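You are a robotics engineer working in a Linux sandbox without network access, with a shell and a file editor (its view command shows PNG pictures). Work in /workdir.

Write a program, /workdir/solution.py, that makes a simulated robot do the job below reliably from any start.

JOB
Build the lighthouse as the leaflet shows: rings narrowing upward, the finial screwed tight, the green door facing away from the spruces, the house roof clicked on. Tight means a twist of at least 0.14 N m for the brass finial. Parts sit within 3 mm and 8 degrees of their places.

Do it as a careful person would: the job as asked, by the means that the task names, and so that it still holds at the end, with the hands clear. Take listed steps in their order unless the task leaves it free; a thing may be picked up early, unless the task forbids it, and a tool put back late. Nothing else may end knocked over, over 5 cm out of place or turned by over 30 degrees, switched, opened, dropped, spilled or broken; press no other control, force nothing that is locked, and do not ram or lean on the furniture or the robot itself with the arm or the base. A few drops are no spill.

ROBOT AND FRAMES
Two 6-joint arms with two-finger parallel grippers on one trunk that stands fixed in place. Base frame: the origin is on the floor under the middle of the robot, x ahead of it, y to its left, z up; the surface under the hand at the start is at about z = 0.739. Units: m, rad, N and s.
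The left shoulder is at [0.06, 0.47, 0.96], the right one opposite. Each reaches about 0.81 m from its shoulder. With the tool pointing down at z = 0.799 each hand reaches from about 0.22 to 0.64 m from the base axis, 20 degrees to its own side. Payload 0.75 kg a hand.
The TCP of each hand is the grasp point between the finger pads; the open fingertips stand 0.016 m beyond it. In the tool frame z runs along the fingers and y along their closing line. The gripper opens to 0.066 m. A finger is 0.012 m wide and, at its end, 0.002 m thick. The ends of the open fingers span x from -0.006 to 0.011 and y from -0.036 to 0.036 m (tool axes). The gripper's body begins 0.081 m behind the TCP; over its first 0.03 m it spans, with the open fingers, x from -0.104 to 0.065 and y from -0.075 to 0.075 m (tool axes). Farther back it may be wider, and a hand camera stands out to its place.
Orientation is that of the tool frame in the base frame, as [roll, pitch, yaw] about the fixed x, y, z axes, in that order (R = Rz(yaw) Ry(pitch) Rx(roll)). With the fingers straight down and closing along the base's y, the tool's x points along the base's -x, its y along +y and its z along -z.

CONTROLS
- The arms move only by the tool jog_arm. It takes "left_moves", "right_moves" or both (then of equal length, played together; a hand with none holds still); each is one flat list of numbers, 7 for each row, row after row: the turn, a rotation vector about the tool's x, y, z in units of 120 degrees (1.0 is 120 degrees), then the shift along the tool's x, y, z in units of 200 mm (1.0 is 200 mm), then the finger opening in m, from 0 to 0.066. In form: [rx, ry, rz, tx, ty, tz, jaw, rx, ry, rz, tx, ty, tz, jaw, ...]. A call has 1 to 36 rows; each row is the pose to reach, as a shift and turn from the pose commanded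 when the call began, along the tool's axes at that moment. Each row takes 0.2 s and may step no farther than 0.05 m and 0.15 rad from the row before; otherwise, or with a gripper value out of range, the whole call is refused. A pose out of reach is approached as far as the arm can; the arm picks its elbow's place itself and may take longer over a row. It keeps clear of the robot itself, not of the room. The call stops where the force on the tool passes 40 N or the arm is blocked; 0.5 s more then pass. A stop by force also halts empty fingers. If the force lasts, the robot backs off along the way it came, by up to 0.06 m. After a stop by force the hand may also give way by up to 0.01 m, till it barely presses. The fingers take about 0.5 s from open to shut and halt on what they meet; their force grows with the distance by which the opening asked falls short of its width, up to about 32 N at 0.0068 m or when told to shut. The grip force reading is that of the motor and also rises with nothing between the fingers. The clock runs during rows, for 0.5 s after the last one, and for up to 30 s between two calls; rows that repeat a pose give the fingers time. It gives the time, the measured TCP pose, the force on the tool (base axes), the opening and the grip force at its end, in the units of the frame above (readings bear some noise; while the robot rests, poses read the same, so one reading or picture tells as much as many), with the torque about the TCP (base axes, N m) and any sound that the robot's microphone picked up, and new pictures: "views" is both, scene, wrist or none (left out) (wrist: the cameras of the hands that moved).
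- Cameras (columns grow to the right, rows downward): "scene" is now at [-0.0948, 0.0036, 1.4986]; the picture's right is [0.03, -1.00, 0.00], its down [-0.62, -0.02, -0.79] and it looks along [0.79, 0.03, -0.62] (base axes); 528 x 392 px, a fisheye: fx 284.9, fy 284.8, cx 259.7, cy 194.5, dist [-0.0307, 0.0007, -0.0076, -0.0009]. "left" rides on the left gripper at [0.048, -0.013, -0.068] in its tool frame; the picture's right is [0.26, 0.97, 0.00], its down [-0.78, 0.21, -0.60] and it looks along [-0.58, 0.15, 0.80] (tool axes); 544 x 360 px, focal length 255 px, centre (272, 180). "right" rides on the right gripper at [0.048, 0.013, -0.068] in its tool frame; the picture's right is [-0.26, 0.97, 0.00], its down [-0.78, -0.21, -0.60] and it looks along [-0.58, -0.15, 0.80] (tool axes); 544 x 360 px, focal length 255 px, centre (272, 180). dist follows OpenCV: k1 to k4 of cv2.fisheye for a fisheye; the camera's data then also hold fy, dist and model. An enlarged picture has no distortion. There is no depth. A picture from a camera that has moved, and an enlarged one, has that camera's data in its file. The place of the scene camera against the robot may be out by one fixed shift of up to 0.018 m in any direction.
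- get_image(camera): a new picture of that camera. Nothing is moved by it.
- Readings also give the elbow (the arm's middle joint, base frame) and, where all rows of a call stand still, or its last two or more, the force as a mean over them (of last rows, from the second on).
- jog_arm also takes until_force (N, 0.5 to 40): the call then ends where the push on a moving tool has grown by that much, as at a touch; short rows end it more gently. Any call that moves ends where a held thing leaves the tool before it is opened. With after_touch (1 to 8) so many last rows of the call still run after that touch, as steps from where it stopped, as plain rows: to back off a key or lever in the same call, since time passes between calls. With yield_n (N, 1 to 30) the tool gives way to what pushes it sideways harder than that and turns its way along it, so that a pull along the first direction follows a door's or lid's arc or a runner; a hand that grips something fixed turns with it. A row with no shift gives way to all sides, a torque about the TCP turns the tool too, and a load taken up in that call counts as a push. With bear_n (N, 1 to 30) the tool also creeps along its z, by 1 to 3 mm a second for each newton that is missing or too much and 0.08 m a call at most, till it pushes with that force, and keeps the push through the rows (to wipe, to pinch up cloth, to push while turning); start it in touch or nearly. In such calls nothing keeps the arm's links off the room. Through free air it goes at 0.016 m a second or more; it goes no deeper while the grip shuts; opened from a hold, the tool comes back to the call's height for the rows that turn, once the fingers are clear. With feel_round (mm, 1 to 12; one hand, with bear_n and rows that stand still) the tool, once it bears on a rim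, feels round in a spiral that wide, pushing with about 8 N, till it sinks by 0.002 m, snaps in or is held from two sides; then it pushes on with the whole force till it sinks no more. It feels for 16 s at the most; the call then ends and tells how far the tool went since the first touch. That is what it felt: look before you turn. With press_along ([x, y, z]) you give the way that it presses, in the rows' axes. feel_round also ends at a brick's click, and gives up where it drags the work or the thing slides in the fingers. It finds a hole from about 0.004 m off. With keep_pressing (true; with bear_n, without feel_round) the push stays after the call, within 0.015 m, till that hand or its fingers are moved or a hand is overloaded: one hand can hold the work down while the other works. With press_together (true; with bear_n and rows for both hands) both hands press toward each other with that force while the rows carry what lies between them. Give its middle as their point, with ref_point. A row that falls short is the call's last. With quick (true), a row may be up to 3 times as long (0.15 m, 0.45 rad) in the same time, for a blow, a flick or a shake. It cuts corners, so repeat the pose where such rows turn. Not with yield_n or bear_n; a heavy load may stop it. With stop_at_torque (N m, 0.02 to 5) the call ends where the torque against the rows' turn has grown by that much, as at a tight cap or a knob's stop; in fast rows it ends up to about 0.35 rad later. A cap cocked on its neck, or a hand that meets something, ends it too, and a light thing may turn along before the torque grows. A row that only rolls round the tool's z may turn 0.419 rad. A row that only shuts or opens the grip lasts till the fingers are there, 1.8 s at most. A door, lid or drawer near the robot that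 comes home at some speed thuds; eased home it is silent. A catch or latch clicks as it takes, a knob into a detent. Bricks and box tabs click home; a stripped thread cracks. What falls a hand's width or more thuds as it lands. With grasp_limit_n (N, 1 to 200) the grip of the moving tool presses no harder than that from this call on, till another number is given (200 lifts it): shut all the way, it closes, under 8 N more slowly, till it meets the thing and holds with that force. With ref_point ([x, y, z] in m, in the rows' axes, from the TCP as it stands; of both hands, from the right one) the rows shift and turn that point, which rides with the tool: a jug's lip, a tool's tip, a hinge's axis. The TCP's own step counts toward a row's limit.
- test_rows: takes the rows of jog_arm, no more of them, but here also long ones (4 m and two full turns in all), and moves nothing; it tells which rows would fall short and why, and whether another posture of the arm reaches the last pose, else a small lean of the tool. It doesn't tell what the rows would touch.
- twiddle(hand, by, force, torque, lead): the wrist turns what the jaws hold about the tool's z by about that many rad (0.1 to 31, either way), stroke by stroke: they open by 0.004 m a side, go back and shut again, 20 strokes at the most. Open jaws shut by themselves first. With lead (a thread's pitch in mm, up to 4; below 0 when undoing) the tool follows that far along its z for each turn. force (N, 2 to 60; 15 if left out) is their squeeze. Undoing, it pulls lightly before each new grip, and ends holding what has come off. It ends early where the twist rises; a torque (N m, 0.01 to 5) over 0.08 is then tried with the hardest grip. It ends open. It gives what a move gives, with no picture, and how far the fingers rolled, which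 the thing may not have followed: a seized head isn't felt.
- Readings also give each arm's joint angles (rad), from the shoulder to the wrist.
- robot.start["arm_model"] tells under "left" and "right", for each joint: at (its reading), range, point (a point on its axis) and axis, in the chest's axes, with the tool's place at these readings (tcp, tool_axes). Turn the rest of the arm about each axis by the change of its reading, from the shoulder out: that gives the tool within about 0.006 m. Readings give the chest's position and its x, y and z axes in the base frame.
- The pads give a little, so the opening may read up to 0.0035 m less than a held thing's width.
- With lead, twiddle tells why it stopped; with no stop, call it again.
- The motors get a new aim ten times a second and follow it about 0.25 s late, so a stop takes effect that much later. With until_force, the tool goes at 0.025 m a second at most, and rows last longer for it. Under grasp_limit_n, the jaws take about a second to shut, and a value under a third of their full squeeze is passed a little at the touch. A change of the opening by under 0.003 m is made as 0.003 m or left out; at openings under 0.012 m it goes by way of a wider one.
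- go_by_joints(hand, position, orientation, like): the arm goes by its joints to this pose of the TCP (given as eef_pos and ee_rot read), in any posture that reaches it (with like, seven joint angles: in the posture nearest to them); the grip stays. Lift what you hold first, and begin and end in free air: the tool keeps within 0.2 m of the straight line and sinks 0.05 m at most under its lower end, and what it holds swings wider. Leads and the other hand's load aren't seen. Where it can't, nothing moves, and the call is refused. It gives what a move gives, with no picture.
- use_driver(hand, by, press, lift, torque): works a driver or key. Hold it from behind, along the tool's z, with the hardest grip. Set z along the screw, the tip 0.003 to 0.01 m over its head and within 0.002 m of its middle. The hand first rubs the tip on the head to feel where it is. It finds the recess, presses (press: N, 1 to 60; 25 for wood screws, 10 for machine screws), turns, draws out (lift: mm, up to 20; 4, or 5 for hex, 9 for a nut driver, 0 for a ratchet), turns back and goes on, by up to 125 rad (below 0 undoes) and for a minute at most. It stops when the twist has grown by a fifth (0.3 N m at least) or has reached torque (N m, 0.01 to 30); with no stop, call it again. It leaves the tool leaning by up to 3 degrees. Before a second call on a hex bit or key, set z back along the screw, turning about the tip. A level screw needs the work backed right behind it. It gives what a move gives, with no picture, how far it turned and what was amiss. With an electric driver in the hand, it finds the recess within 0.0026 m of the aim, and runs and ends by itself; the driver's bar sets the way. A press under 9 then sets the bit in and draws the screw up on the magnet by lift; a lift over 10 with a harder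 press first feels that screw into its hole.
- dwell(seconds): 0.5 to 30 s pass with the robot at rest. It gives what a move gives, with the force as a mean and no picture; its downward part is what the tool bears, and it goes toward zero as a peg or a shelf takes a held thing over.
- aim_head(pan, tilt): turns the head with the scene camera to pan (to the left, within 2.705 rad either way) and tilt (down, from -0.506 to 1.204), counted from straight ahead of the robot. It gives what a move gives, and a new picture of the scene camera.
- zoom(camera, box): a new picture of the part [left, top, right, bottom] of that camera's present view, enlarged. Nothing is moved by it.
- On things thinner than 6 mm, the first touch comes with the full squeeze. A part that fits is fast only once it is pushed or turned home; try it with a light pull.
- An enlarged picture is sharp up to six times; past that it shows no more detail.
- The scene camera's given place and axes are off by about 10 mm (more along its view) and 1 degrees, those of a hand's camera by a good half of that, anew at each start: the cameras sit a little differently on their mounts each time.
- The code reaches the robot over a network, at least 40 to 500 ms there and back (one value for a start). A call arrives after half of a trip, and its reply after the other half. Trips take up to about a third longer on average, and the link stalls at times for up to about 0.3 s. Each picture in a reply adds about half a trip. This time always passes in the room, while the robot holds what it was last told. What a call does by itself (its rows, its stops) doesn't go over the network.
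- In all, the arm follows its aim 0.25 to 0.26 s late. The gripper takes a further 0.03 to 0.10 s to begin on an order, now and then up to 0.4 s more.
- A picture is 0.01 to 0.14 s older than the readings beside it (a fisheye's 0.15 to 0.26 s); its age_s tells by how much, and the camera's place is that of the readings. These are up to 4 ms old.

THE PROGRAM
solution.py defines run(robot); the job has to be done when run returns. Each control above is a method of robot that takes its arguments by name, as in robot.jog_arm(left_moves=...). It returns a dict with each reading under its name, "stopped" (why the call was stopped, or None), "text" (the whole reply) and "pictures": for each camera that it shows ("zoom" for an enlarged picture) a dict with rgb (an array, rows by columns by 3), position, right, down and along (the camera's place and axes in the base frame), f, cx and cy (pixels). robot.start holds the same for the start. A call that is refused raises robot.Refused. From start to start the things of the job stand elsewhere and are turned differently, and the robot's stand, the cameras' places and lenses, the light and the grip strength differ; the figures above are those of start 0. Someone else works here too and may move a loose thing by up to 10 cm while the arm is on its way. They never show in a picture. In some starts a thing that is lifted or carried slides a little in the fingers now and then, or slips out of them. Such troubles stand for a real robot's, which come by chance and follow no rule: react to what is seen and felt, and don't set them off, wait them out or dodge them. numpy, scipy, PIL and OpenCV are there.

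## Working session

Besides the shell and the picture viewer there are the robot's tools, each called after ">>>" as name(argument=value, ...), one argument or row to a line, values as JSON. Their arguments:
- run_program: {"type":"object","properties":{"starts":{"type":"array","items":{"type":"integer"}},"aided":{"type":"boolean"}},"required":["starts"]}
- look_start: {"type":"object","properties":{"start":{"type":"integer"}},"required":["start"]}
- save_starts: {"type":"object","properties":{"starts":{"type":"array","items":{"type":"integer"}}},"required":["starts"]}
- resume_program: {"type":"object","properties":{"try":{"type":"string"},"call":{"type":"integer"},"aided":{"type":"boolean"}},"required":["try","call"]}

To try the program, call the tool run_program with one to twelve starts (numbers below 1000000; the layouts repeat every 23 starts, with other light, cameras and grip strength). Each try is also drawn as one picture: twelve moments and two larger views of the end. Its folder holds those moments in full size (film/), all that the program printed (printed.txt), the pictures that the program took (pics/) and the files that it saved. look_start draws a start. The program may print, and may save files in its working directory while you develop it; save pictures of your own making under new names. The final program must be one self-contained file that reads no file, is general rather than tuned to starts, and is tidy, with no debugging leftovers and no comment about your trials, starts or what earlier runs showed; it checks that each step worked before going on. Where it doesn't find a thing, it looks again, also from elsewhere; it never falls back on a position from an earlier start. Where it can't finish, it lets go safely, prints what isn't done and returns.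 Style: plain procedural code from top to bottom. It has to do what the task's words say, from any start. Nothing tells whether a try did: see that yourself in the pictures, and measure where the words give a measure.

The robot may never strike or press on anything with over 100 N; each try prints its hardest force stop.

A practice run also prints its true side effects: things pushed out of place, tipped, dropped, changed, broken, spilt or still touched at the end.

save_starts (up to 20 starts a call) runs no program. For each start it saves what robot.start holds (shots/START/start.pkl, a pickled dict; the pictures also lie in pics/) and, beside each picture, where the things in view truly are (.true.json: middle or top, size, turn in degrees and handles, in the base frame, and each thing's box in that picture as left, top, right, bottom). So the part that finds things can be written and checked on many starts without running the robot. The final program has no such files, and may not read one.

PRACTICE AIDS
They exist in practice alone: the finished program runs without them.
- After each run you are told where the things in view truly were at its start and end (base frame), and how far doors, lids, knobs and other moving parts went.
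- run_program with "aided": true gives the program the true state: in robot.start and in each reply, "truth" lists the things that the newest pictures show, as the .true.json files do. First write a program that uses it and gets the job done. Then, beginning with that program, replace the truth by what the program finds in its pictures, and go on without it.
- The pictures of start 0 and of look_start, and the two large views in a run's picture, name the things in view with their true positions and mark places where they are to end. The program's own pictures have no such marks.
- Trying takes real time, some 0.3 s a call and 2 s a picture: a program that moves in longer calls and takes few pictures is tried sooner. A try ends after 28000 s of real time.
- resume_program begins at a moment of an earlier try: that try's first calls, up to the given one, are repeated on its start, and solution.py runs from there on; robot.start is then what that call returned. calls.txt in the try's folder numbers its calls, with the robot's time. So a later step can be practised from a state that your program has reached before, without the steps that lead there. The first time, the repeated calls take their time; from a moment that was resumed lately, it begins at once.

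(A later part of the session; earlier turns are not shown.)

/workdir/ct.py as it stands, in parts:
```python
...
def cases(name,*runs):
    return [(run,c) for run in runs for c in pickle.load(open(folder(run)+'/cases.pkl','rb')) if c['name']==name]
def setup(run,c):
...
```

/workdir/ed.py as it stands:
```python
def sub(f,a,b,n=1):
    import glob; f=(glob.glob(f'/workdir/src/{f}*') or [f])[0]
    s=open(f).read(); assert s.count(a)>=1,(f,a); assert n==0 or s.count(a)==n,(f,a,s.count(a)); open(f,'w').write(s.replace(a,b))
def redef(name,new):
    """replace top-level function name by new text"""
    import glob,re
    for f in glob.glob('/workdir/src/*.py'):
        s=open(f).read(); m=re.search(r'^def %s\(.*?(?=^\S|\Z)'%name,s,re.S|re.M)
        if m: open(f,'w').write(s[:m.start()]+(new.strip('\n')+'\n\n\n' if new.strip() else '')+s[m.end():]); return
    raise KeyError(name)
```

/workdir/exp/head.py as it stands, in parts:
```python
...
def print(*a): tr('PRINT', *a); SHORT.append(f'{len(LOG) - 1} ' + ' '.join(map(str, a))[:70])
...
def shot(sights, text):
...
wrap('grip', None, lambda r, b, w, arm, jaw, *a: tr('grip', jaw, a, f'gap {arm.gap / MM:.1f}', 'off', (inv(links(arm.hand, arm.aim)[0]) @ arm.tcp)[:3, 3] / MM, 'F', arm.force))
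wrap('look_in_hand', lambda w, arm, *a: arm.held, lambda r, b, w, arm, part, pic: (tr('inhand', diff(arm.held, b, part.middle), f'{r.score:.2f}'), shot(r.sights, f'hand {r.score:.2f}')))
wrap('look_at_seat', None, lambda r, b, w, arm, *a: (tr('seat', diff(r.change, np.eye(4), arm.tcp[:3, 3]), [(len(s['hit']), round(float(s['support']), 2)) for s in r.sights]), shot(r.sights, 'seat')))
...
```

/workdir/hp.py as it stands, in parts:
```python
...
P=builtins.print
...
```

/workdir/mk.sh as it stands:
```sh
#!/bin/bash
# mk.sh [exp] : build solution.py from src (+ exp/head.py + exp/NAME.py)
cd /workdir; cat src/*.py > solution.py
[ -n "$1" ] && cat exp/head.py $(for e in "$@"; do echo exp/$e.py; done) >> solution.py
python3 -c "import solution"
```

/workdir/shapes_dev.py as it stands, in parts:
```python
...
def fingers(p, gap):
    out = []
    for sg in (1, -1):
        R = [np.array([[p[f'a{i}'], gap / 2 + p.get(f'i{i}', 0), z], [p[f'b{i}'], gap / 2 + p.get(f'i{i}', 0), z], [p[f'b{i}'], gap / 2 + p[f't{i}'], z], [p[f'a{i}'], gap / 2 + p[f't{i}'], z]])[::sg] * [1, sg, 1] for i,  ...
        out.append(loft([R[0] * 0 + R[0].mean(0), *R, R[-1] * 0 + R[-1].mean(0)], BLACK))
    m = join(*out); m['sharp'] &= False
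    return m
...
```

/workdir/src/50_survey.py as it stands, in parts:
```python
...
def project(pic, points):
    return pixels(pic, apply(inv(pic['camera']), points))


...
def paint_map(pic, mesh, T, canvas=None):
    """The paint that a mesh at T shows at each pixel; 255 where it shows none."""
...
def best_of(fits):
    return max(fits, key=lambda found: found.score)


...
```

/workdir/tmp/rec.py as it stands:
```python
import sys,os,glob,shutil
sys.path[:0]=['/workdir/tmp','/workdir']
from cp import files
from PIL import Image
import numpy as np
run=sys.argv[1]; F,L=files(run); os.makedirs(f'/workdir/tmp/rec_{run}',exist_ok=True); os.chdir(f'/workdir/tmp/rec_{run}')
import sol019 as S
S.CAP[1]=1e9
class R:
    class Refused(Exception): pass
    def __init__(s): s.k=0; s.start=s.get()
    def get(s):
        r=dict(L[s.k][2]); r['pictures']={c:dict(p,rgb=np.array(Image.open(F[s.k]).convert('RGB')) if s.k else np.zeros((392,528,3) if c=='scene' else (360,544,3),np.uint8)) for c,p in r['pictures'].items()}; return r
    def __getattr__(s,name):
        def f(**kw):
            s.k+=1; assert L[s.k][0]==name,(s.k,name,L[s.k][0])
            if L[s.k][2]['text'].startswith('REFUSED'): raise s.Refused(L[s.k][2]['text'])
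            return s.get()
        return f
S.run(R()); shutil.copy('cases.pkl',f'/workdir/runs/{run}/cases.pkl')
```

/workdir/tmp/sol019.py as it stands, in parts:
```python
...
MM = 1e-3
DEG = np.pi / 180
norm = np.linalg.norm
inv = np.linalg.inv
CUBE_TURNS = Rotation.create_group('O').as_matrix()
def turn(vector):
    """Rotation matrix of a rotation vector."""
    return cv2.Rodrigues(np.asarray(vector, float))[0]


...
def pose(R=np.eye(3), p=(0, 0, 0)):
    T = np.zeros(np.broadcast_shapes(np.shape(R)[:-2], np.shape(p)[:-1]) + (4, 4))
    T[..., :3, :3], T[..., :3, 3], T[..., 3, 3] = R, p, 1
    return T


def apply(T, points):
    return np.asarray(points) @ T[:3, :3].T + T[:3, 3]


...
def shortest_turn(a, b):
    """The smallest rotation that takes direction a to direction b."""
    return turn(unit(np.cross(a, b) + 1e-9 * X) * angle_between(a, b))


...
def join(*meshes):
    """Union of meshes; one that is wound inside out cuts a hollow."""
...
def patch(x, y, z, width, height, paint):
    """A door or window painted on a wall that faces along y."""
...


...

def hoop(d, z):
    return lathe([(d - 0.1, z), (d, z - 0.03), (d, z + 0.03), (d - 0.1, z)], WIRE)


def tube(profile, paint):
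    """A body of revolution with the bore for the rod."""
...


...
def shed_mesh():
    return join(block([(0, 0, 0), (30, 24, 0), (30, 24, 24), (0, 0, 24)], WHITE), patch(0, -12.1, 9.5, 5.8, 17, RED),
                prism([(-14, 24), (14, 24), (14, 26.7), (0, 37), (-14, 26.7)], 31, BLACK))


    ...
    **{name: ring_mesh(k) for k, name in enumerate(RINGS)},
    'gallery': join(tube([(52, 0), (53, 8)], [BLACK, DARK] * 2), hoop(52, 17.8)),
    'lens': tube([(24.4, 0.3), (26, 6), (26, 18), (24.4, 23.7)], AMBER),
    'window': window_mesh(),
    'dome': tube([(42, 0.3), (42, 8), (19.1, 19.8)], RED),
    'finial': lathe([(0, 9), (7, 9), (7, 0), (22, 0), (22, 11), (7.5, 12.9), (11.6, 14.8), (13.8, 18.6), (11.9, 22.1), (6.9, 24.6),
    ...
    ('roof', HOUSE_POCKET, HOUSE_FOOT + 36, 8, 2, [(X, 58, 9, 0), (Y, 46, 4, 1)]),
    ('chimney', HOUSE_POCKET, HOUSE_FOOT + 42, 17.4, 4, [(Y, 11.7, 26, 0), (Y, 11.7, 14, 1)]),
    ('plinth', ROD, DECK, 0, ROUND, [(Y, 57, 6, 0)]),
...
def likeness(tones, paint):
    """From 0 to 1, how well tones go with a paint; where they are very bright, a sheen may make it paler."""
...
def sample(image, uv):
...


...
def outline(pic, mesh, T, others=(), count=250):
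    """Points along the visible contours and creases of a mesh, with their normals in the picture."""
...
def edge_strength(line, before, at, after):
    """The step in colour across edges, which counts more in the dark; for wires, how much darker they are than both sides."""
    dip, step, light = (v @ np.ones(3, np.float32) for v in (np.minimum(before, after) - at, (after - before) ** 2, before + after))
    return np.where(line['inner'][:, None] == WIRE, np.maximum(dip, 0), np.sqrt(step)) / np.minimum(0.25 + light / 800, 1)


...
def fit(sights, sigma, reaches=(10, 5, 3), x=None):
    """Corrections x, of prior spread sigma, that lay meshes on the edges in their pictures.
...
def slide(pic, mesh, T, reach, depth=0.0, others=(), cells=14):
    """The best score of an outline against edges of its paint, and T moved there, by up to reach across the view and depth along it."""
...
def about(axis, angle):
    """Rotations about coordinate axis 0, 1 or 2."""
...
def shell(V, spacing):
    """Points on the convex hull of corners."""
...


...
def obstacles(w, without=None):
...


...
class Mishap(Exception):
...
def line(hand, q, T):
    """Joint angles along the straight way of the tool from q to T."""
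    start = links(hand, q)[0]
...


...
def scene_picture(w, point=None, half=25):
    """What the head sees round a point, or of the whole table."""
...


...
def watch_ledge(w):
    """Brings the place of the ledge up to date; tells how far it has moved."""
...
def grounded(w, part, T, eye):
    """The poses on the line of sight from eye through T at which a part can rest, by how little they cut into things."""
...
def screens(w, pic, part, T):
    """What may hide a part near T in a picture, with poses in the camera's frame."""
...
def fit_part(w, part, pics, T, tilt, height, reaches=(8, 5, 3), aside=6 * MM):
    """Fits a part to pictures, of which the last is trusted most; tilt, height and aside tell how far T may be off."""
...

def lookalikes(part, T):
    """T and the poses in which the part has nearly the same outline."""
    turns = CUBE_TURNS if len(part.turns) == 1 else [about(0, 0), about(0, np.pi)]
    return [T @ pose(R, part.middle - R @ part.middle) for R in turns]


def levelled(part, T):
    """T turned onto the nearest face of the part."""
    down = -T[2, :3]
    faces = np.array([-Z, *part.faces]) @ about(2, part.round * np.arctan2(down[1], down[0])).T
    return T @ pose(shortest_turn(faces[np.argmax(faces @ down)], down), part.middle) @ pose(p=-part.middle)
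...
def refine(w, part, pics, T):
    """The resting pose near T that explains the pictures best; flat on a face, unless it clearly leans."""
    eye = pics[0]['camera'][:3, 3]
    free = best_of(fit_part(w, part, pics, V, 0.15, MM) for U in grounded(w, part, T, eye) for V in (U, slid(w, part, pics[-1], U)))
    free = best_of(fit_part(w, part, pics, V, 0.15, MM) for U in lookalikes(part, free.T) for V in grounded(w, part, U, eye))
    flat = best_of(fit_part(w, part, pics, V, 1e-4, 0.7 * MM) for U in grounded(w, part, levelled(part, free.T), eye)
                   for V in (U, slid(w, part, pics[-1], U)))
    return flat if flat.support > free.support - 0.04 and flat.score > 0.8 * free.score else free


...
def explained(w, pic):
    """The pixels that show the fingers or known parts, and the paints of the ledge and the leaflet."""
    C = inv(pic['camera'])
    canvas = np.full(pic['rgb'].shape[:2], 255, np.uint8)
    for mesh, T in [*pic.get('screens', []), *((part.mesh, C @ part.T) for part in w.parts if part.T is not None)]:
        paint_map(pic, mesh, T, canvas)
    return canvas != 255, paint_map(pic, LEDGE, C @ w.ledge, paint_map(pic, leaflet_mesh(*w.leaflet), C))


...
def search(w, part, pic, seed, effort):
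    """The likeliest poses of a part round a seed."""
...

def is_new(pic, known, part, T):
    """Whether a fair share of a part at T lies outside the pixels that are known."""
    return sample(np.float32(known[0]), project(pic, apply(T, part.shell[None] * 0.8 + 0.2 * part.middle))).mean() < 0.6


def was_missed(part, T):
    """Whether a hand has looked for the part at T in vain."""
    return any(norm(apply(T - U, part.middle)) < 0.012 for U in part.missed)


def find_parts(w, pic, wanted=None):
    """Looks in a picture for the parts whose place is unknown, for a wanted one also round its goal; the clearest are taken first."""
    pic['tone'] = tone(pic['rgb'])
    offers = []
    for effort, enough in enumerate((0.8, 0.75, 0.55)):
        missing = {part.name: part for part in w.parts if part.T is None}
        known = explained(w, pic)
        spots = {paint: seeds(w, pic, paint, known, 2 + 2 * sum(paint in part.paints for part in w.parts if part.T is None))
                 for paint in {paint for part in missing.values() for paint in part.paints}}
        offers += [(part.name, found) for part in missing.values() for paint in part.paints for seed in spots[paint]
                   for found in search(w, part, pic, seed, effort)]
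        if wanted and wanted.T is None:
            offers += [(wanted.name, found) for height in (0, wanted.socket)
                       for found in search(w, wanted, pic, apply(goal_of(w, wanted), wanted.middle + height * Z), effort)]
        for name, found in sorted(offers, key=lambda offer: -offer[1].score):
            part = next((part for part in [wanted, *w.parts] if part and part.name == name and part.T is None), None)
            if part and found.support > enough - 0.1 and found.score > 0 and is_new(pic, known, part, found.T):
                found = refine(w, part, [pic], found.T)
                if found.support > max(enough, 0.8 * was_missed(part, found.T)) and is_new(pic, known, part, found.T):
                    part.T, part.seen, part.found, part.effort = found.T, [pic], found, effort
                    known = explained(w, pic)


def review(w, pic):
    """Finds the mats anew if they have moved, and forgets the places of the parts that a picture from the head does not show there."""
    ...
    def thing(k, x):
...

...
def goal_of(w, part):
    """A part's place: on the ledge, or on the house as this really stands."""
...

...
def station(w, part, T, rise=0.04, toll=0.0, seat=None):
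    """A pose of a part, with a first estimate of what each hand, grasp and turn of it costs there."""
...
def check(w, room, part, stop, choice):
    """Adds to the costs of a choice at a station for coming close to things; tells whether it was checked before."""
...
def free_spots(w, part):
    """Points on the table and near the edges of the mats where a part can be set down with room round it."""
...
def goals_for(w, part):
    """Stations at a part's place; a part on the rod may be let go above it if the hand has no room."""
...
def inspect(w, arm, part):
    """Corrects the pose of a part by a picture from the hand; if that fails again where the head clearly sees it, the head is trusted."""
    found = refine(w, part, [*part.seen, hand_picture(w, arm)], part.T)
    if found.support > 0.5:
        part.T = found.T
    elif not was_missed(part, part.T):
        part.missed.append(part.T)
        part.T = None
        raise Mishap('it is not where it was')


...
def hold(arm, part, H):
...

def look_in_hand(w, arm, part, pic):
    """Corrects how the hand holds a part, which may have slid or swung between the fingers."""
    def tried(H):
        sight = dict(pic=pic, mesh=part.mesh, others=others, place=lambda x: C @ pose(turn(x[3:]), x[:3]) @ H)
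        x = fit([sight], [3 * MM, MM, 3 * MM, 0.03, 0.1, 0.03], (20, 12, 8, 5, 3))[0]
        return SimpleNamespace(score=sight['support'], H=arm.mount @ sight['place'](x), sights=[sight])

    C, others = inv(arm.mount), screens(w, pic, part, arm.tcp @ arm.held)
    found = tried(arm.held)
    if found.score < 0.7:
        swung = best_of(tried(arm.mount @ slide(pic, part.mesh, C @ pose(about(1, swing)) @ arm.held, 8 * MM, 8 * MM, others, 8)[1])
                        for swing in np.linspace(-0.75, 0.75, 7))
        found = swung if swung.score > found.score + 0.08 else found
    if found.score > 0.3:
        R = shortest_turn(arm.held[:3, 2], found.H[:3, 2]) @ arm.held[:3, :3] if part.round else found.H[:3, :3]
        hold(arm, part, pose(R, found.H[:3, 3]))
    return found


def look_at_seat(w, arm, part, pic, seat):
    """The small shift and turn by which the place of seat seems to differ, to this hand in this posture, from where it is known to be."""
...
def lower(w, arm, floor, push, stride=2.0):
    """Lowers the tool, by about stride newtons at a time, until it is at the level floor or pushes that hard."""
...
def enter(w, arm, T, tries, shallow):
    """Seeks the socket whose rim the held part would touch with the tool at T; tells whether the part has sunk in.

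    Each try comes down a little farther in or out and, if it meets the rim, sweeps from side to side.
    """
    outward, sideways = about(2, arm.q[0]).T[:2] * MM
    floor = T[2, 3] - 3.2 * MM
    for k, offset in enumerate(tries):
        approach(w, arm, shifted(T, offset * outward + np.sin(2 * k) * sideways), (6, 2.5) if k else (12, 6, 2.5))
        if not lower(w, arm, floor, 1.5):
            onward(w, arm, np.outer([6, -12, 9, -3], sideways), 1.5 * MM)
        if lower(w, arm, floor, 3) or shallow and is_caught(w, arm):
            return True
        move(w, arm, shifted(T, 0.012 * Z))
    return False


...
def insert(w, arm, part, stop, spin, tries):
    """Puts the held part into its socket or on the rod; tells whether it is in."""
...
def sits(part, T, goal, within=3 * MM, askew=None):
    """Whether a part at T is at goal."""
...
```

View /workdir/tmp/a.png

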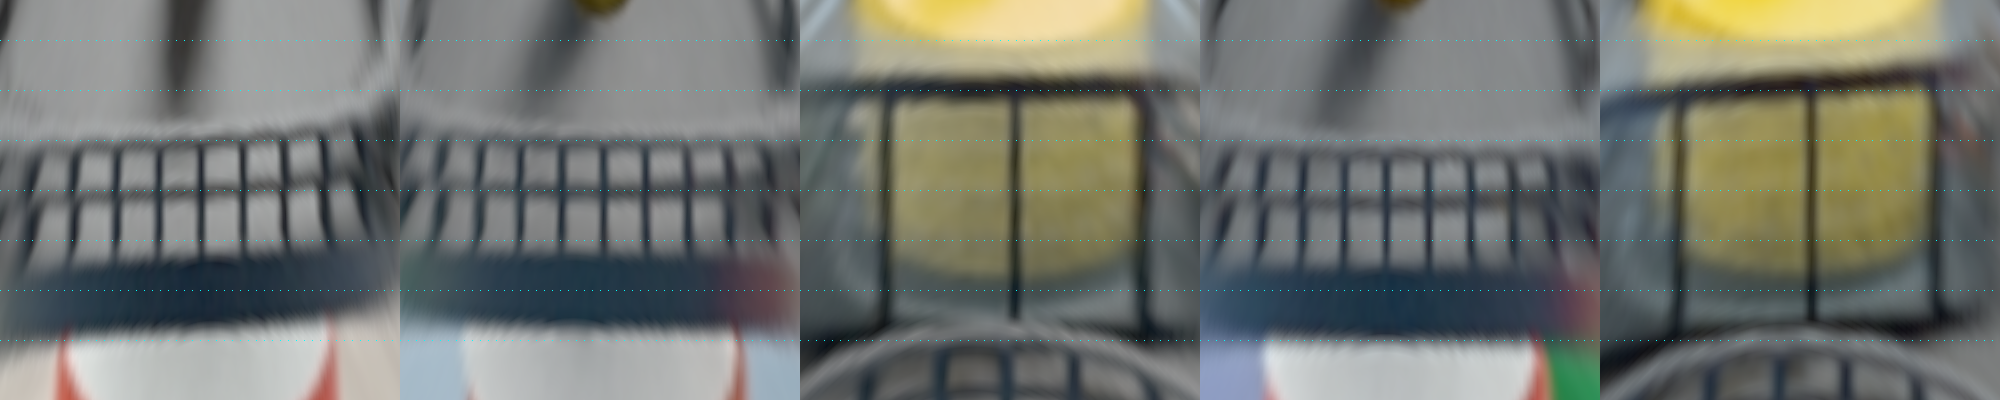

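```bash
cd /workdir && (python3 tmp/reg.py inspect 019 gallery,window,shed,dome | tail -4;  python3 tmp/reg.py look_in_hand 019 gallery,window,shed,chimney | tail -4) && cat > tmp/e.py <<'EOF'
from ed import *
sub('22',"patch(0, -12.1, 9.5, 5.8, 17, RED)","patch(0, -12.5, 9.1, 5.6, 16.8, RED)")
sub('22',"join(tube([(52, 0), (53, 8)], [BLACK, DARK] * 2), hoop(52, 17.8))","join(tube([(51.4, 0), (53, 8)], [BLACK, DARK] * 2), hoop(51, 13.4), hoop(51, 18.4))")
sub('22',"'dome': tube([(42, 0.3), (42, 8), (19.1, 19.8)], RED),","'dome': creased(tube([(42, 0.3), (42, 8), (19.1, 19.8)], RED), 8),")
sub('20',"def hoop(d, z):",'''def creased(mesh, z):
    """The mesh with its blunt edges at a height to be looked for as well."""
    return {**mesh, 'sharp': mesh['sharp'] | np.isclose(mesh['V'][mesh['edges'], 2], z * MM).all(1)}


def hoop(d, z):''')
sub('30','''    dip, step, light = (v @ np.ones(3, np.float32) for v in (np.minimum(before, after) - at, (after - before) ** 2, before + after))
    return np.where(line['inner'][:, None] == WIRE, np.maximum(dip, 0), np.sqrt(step)) / np.minimum(0.25 + light / 800, 1)''',
'''    ridge = np.abs(at - np.clip(at, np.minimum(before, after), np.maximum(before, after)))
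    ridge, step, light = (v @ np.ones(3, np.float32) for v in (ridge, (after - before) ** 2, before + after))
    return np.where(line['inner'][:, None] == WIRE, ridge, np.sqrt(step)) / np.minimum(0.25 + light / 800, 1)''')
sub('30',"how much darker they are than both sides","how much they stand out from both sides")
EOF
python3 -c "exec(open('tmp/e.py').read())" && ./mk.sh full && echo NEW && python3 tmp/reg.py inspect 019 gallery,window,shed,dome && python3 tmp/reg.py look_in_hand 019 gallery,window,shed,chimney | tail -4;  python3 tmp/reg.py confirm 019 gallery,window,shed,dome; ls runs/019*/cases.pkl
```

```text
shed 0.85 0.68 0.94 0.90
gallery 0.73 0.47 0.50 0.56
window 0.29 0.44 0.81 0.79
dome 0.97 0.84 0.82 0.81 0.85 0.80 0.85 0.84 0.94
shed 0.63 0.75 0.84 0.82 0.83 0.88 0.81 0.79 0.82 0.77 0.59 0.75 0.75 0.75 0.76
chimney 0.79 0.82 0.73 0.73 0.74 0.78 0.69 0.62 0.48 0.79 0.81 0.77
gallery 0.84 0.81 0.68 0.61 0.74 0.75
window 0.46 0.52 0.65 0.51
NEW
_start0 724 window 0.60  [-2.  2. -1.  0.  0.]
_start0 743 window 0.59  [-1.  2. -1.  0.  0.]
_start5 828 gallery 0.61  [-4. -1. -1.  0.  0.]
shed 0.89 0.68 0.95 0.93
gallery 0.75 0.61 0.61 0.68
window 0.60 0.59 0.83 0.81
dome 0.96 0.92 0.92 0.93 0.93 0.92 0.93 0.92 0.92
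shed 0.63 0.78 0.85 0.83 0.83 0.88 0.81 0.79 0.81 0.77 0.60 0.79 0.76 0.77 0.79
chimney 0.79 0.82 0.73 0.73 0.74 0.78 0.69 0.62 0.48 0.79 0.81 0.77
gallery 0.88 0.86 0.68 0.62 0.81 0.80
window 0.62 0.63 0.79 0.72
_start0 771 window 0.70/0.67 d[-0.1 -1.5 -0.9]  [ 2. -1. -1.  2. -0.]
_start7 801 window 0.71/0.83 d[-0.   0.5 -1. ]  [ 1. -0. -1.  7.  0.]
shed 0.80/0.78 0.86/0.79 0.88/0.83
gallery 0.78/0.79 0.53/0.80 0.74/0.80
window 0.70/0.67 0.71/0.83
dome 0.94/0.94 0.90/0.91
runs/019_start0/cases.pkl
runs/019_start5/cases.pkl
runs/019_start7/cases.pkl
```

```bash
cd /workdir && cat tmp/rec.out | cut -c1-60; tail -n1 tmp/rec_019_start3/trace.txt; cat > tmp/dd.py <<'EOF'
import sys; sys.path.insert(0,'/workdir')
from ct import *
run,c=[x for x in cases('locate',sys.argv[1]) if x[1]['call']>=int(sys.argv[2])][0]
w,arm,part=setup(run,c); f0=S.fit_part; R=[]
def g(w,p,*a,**k):
    r=f0(w,p,*a,**k)
    if p.name==part.name: R.append(r)
    return r
watch_ledge(w); pic=scene_picture(w); review(w,pic); S.fit_part=g; t=time.time(); S.find_parts(w,pic,part); P(time.time()-t,part.name,part.T is not None and (part.T[:3,3]/MM,part.found.support,part.found.score/MM),goal_of(w,part)[:3,3]/MM)
part.T=None; known=explained(w,pic)
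for r in sorted(R,key=lambda r:-r.score)[:6]: P(f'tilt {np.arccos(min(r.T[2,2],1))/DEG:.0f}',r.T[:3,3]/MM,round(r.score/MM),round(r.support,2),is_new(pic,known,part,r.T))
EOF
python3 tmp/dd.py 019_start5 860
```

```text
1118 calls 257s; 99 ledge moved 12.9; 342 unconfirmed shed; 
1177 calls 329s; 111 ledge moved 23.1; 432 unconfirmed chimn
973 calls 152s; 99 ledge moved 3.6; 606 small white ring: it
1164 grip 0.066 () gap 66.0 off [ 0.2 -0.2  0.2] F [ 0.3  0.1 -0.6]
3.434573173522949 gallery False [308.  -18.6 892.8]
tilt 2 [304.5 -18.3 897.3] 133 0.81 False
tilt 6 [309.8 -18.8 886.3] 126 0.79 False
tilt 120 [307.6 -18.4 891.7] 100 0.83 False
tilt 118 [305.1 -18.  895.6] 98 0.82 False
tilt 124 [306.9 -18.1 891.9] 85 0.78 False
tilt 171 [322.7 -19.8 885.7] 48 0.7 False
```

```bash
cd /workdir && cat > tmp/pp.py <<'EOF'
import sys; sys.path.insert(0,'/workdir')
from ct import *
run,c=[x for x in cases('take',sys.argv[1]) if x[1]['call']>=int(sys.argv[2])][0]
w,arm,part=setup(run,c); room=obstacles(w,part)
def feas(st):
    n=np.isfinite(st.costs.min(1)).sum()
    for ch in np.flatnonzero(np.isfinite(st.costs.min(1))): check(w,room,part,st,ch)
    ok=np.flatnonzero(np.isfinite(st.costs.min(1))); N=len(part.grasps); d={}
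    for ch in ok: k=ch%N; d.setdefault(f"{'lr'[ch//N]}{k//480}{'+-'[k//240%2]}",set()).add(k//6%40*7.5-150)
    return n,len(ok),{k:(float(min(v)),float(max(v))) for k,v in d.items()}
P(part.name,part.T[:3,3],np.round(part.T[:3,:3],2).tolist())
P('start',*feas(station(w,part,part.T))); P('goal',*feas(goals_for(w,part)[0])); P(np.round(free_spots(w,part),3).tolist(), np.round(part.faces,2).tolist())
EOF
python3 tmp/pp.py 019_start5 440
```

```text
chimney [ 0.5 -0.   0.7] [[-0.77, -0.0, 0.64], [-0.64, 0.0, -0.77], [-0.0, -1.0, -0.0]]
start 22 0 {}
goal 678 366 {'l0+': (-37.5, 60.0), 'l0-': (-7.5, 90.0), 'r0+': (-90.0, 67.5), 'r0-': (-60.0, 97.5), 'r1+': (37.5, 82.5), 'r1-': (67.5, 112.5)}
[[0.44, -0.35, 0.752], [0.33, -0.27, 0.734], [0.29, 0.11, 0.734], [0.29, 0.22, 0.734], [0.4, 0.39, 0.752]] [[-0.0, 1.0, 0.0], [-1.0, 0.0, -0.0], [1.0, 0.0, 0.0], [0.0, -1.0, 0.0], [0.0, 0.0, -1.0], [0.0, 0.0, 1.0]]
```

```bash
cd /workdir && cat > st.py <<'EOF'
import sys,re,glob
# st.py RUNPREFIX : insertion summary. per enter: tries as a(pproach) s(depth before>after sweep)
for f in sorted(glob.glob(f'/workdir/runs/{sys.argv[1]}*/trace.txt')):
    out=f.split('/')[-2]+':'; z=0; on=False
    for l in open(f):
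        if '=====' in l: n=l.split('===== ')[1].split(); out+=' | '+(n[0][:5] if len(n)<4 else n[0][0]+n[1][0])+' '
        if 'enter q' in l: out+='['; on=True
        if 'let go' in l or 'inhand' in l: on=False
        if on and ' appr ' in l: out+='a'; z=float(re.search(r'\[(.*?)\]',l)[1].split()[2])
        m=re.search(r' on (\S+) \[(.*?)\]',l)
        if on and m:
            z2=float(m[2].split()[2])
            if float(m[1])==0 and out[-1]=='a': out+=f'({z:.0f}>{z2:.0f})'.replace('-0','0')
            z=z2
    print(out)
EOF
python3 st.py 019; pkill -f rec.py; cat tmp/rec.out | tail -4 | cut -c1-60; ls runs/019_start3/cases.pkl
```

```text
019_start0: | spruc [a(0>-1) | spruc [a(-1>-2)a(-1>-5) | spruc [a(-1>-2)a | house [a | bell [a(1>-1) | shed [a(0>0)a(-2>-4) | roof [a(-2>-5) | chimn [a(0>0) | plint [a(-1>-1) | lr [a(0>-2) | lw [a(-3>-6) | mr [a | mw [a | sr [a(0>-2) | sw [a(-2>-5) | galle [a(2>-2) | lens [a | windo [a(2>0) | dome [a | finia [a(1>1)
019_start3: | shed [a[a[a(-2>-2)a | house [a | spruc [a(-1>-1)a(1>1)a(-1>-1)[a(0>-1)a(0>1)a | bell [a(-3>-5)[a[[a[a[a[a(0>-2) | spruc [a(0>0)a(-1>-2)a(0>-2) | spruc [a(1>1)a(1>1)a(0>-1) | plint [a(-2>-4) | lr [a[a | lw [a | mr [a | mw [a | sr [a(-2>-5) | sw [a(-2>-3) | galle [a | lens [a(3>0) | windo [a(0>-1)a(0>-1)a(-1>-1)[a(-1>-1)a(-1>-4)
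019_start5: | spruc [a(-2>-4) | shed [a[a[a(-1>-4) | spruc [a | spruc [a(-3>-3) | house [a(-1>-4) | bell [a(0>-3) | roof [a | chimn [a(-2>-2)[a | plint [a | lr [a | lw [a | mr [a | mw [a | sr [a(-3>-4)[a | sw [a(-2>-3)a(2>-1)a | galle [a
019_start7: | spruc [a | bell [a(1>0) | spruc [a(0>-1)a(-1>-2)a(0>-1) | house [a | spruc [a | shed [a(0>-1)a(0>0)a(0>-1)[a | roof [a | chimn [a(-2>2)a(-2>-2)a | plint [a(0>-1)[a | lr [a | lw [a(-3>-5) | mr [a(2>2)a(12>12)a | mw [a | sr [a(-3>-4) | sw [a | galle [a | lens [a(3>3)a(3>3)a(0>-2) | windo [a(0>0)a(0>-1) | dome [a | finia [a(-1>-4)

real	16m44.930s
user	0m0.003s
sys	0m0.000sls: cannot access 'runs/019_start3/cases.pkl': No such file or directory
```

```bash
cd /workdir && sed -i 's/^S.CAP\[1\]=1e9/S.CAP[1]=1e9; S.CAP[0]=500/' tmp/rec.py && (./par.sh tmp/rec.py 019_start3 > tmp/rec.out 2>&1 &) ; sed -n 1,40p src/50_survey.py | grep -A22 "def paint_map"; grep -n "CUBE_TURNS" src/10*; cat > tmp/e.py <<'EOF'
from ed import *
sub('22',"HOUSE_FOOT + 42, 17.4,","HOUSE_FOOT + 43.3, 16,")
sub('52','''def lookalikes(part, T):
    """T and the poses in which the part has nearly the same outline."""
    turns = CUBE_TURNS if len(part.turns) == 1 else [about(0, 0), about(0, np.pi)]
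    return [T @ pose(R, part.middle - R @ part.middle) for R in turns]
''','''def lookalikes(part, T):
    """The poses in which the part has nearly the same outline as at T."""
    turns = [R for R in CUBE_TURNS if np.trace(R) < 2] if len(part.turns) == 1 else [about(0, np.pi)]
    return [T @ pose(R, part.middle - R @ part.middle) for R in turns]


def likeliest(expected, rivals):
    """The expected fit, unless a rival is clearly better."""
    return best_of([expected, *(rival for rival in rivals if rival.score > expected.score + 6 * MM)])
''')
sub('52',"free = best_of(fit_part(w, part, pics, V, 0.15, MM) for U in lookalikes(part, free.T) for V in grounded(w, part, U, eye))",
"free = likeliest(free, (fit_part(w, part, pics, V, 0.15, MM) for U in lookalikes(part, free.T) for V in grounded(w, part, U, eye)))")
sub('52','''    for mesh, T in [*pic.get('screens', []), *((part.mesh, C @ part.T) for part in w.parts if part.T is not None)]:
        paint_map(pic, mesh, T, canvas)
    return canvas != 255, paint_map''','''    things = [*pic.get('screens', []), *((part.mesh, C @ part.T) for part in w.parts if part.T is not None)]
    for mesh, T in sorted(things, key=lambda thing: -thing[1][2, 3]):
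        paint_map(pic, mesh, T, canvas)
    shown = (canvas != 255) & (likeness(pic['tone'], np.minimum(canvas, WIRE)) + (canvas >= DARK) > 0.1)
    return shown, paint_map''')
redef('is_new','''
def is_new(w, pic, known, part, T):
    """Whether a part at T is in its place, or a fair share of it lies outside the pixels that are known."""
    covered = sample(np.float32(known[0]), project(pic, apply(T, part.shell[None] * 0.8 + 0.2 * part.middle))).mean()
    return covered < 0.6 or sits(part, T, goal_of(w, part), 8 * MM)
''')
sub('52',"is_new(pic, known,","is_new(w, pic, known,",2)
redef('was_missed','''
def misses(part, T):
    """How often a hand has sought the part at T in vain."""
    return sum(norm(apply(T - U, part.middle)) < 0.012 for U in part.missed)
''')
sub('52',"found.support > max(enough, 0.8 * was_missed(part, found.T))","found.support > min(enough + 0.1 * misses(part, found.T), 0.85)")
sub('70',"not was_missed(part, part.T)","not misses(part, part.T)")
sub('70',"    if found.support > 0.5:\n        part.T = found.T","    if found.support > (0.28 if sits(part, found.T, part.T, 4 * MM, 10 * DEG) else 0.5):\n        part.T = found.T")
redef('look_in_hand','''
def look_in_hand(w, arm, part, pic):
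    """Corrects how the hand holds a part, which may have slid or swung between the fingers."""
    def tried(H):
        sight = dict(pic=pic, mesh=part.mesh, others=others, place=lambda x: C @ pose(turn(x[3:]), x[:3]) @ H)
        x = fit([sight], [3 * MM, MM, 3 * MM, 0.03, 0.1, 0.03], (20, 12, 8, 5, 3))[0]
        score = (sight['hit'] - 0.3).sum() * sight['line']['spacing']
        return SimpleNamespace(score=score, support=sight['support'], H=arm.mount @ sight['place'](x), sights=[sight])

    C, others = inv(arm.mount), screens(w, pic, part, arm.tcp @ arm.held)
    found = tried(arm.held)
    if found.support < 0.75:
        swung = best_of(tried(arm.mount @ slide(pic, part.mesh, C @ pose(about(1, swing)) @ arm.held, 8 * MM, 8 * MM, others, 8)[1])
                        for swing in np.linspace(-0.75, 0.75, 7))
        found = swung if swung.score > 1.15 * found.score + 10 else found
    if found.support > 0.3:
        R = shortest_turn(arm.held[:3, 2], found.H[:3, 2]) @ arm.held[:3, :3] if part.round else found.H[:3, :3]
        hold(arm, part, pose(R, found.H[:3, 3]))
    return found
''')
sub('70',"        if not lower(w, arm, floor, 1.5):","        if not lower(w, arm, floor + (k == 0) * 1.5 * MM, 1.5):")
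sub('exp/head.py',"f'{r.score:.2f}'), shot(r.sights, f'hand {r.score:.2f}')","f'{r.support:.2f}'), shot(r.sights, f'hand {r.support:.2f}')")
EOF
python3 -c "exec(open('tmp/e.py').read())" && ./mk.sh full && time python3 tmp/reg.py look_in_hand 019 all
```

```text
17:CUBE_TURNS = Rotation.create_group('O').as_matrix()
_start0 296 shed 0.63  [-0.  0.  1.  4. -1.]
_start0 754 window 0.62  [ -1.  -4. -11.   1.  -0.]
_start0 757 window 0.65  [ -0.   0. -14.   9.   0.]
_start5 424 chimney 0.48  [ -2.  18.  -7. -17.   8.]
_start5 839 gallery 0.68  [ 0. -3.  2.  5.  0.]
_start7 298 shed 0.60  [ 1.  2. -1.  4. -0.]
_start7 779 window 0.79  [ 2.  4. -6.  2. -0.]
_start7 781 window 0.72  [ 1.  4. -7.  7. -0.]
real	0m17.157s
user	0m17.204s
sys	0m0.285s
```

```bash
cd /workdir && wc src/*.py && ls && cat mk.sh && ls exp tmp
```

```text
    78    276   2041 src/10_geometry.py
    95    613   4150 src/20_mesh.py
   159   1364   8910 src/22_kit.py
    46    307   2327 src/25_colour.py
   188   1476  10326 src/30_fit.py
    71    488   2980 src/40_arm.py
   102    728   5136 src/42_room.py
   136    796   6393 src/45_motion.py
   197   1265   9296 src/50_survey.py
   196   1612  11195 src/52_parts.py
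   124    717   6072 src/55_calibrate.py
   161   1235   8672 src/60_plan.py
   264   1717  12205 src/70_handle.py
    94    593   3999 src/75_screw.py
    85    579   4470 src/80_tow.py
    63    225   2183 src/89_world.py
  2059  13991 100355 total
cp.py
ct.py
data
dev.py
dl.py
ed.py
exp
hp.py
ims.py
keep.sh
lg.py
mk.sh
mont.py
par.json
par.sh
pics
pics.py
rp.py
runs
shapes_dev.py
shots
solution.py
src
st.py
start0
tl.py
tmp
#!/bin/bash
# mk.sh [exp] : build solution.py from src (+ exp/head.py + exp/NAME.py)
cd /workdir; cat src/*.py > solution.py
[ -n "$1" ] && cat exp/head.py $(for e in "$@"; do echo exp/$e.py; done) >> solution.py
python3 -c "import solution"
exp:
base.py
e1.py
e10.py
e2.py
e3.py
e4.py
e5.py
e6.py
e7.py
e8.py
e9.py
fin1.py
fin2.py
full.py
head.py
proto.py

tmp:
a.png
b.png
c.png
c1.py
c2.py
c3.py
cal.pkl
cal_014_start0.pkl
cal_014_start7.pkl
cal_015_start1.pkl
cal_015_start11.pkl
cal_015_start6.pkl
cal_015_start8.pkl
cols.pkl
confirm.png
d.png
d1.py
d2.py
d3.py
d4.py
d5.py
d6.py
d7.py
d8.py
d9.py
dd.py
det0.pkl
det0.png
det1.pkl
det1.png
det10.pkl
det10.png
det11.pkl
det11.png
det2.pkl
det2.png
det3.pkl
det3.png
det4.pkl
det4.png
det5.pkl
det5.png
det6.pkl
det6.png
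det7.pkl
det7.png
det8.pkl
det8.png
det9.pkl
det9.png
door.py
e.py
e5_0.png
e5_2.png
f1.py
f2.py
f3.py
f4.py
g.py
g1.py
g2.py
g3.py
inspect.png
k1.py
k2.py
k3.py
k4.py
l1.py
ledgeT.pkl
look_in_hand.png
m0.png
m1.png
m1.py
m2.py
m3.py
m4.py
m5.py
mos.py
mos0.pkl
mos1.pkl
mos10.pkl
mos11.pkl
mos2.pkl
mos3.pkl
mos4.pkl
mos5.pkl
mos6.pkl
mos7.pkl
mos8.pkl
mos9.pkl
p1.py
p2.py
p3.py
p4.py
pp.py
r1.py
rec.out
rec.py
rec_019_start0
rec_019_start3
rec_019_start5
rec_019_start7
reg.py
s.py
s1.py
s2.py
s3.py
sol019.py
src_014
src_015
t1.py
t2.py
tow0.png
tow1.png
tow10.png
tow11.png
tow2.png
tow3.png
tow4.png
tow5.png
tow6.png
tow7.png
tow8.png
tow9.png
v.py
v2.py
v3.py
w1.pkl
```

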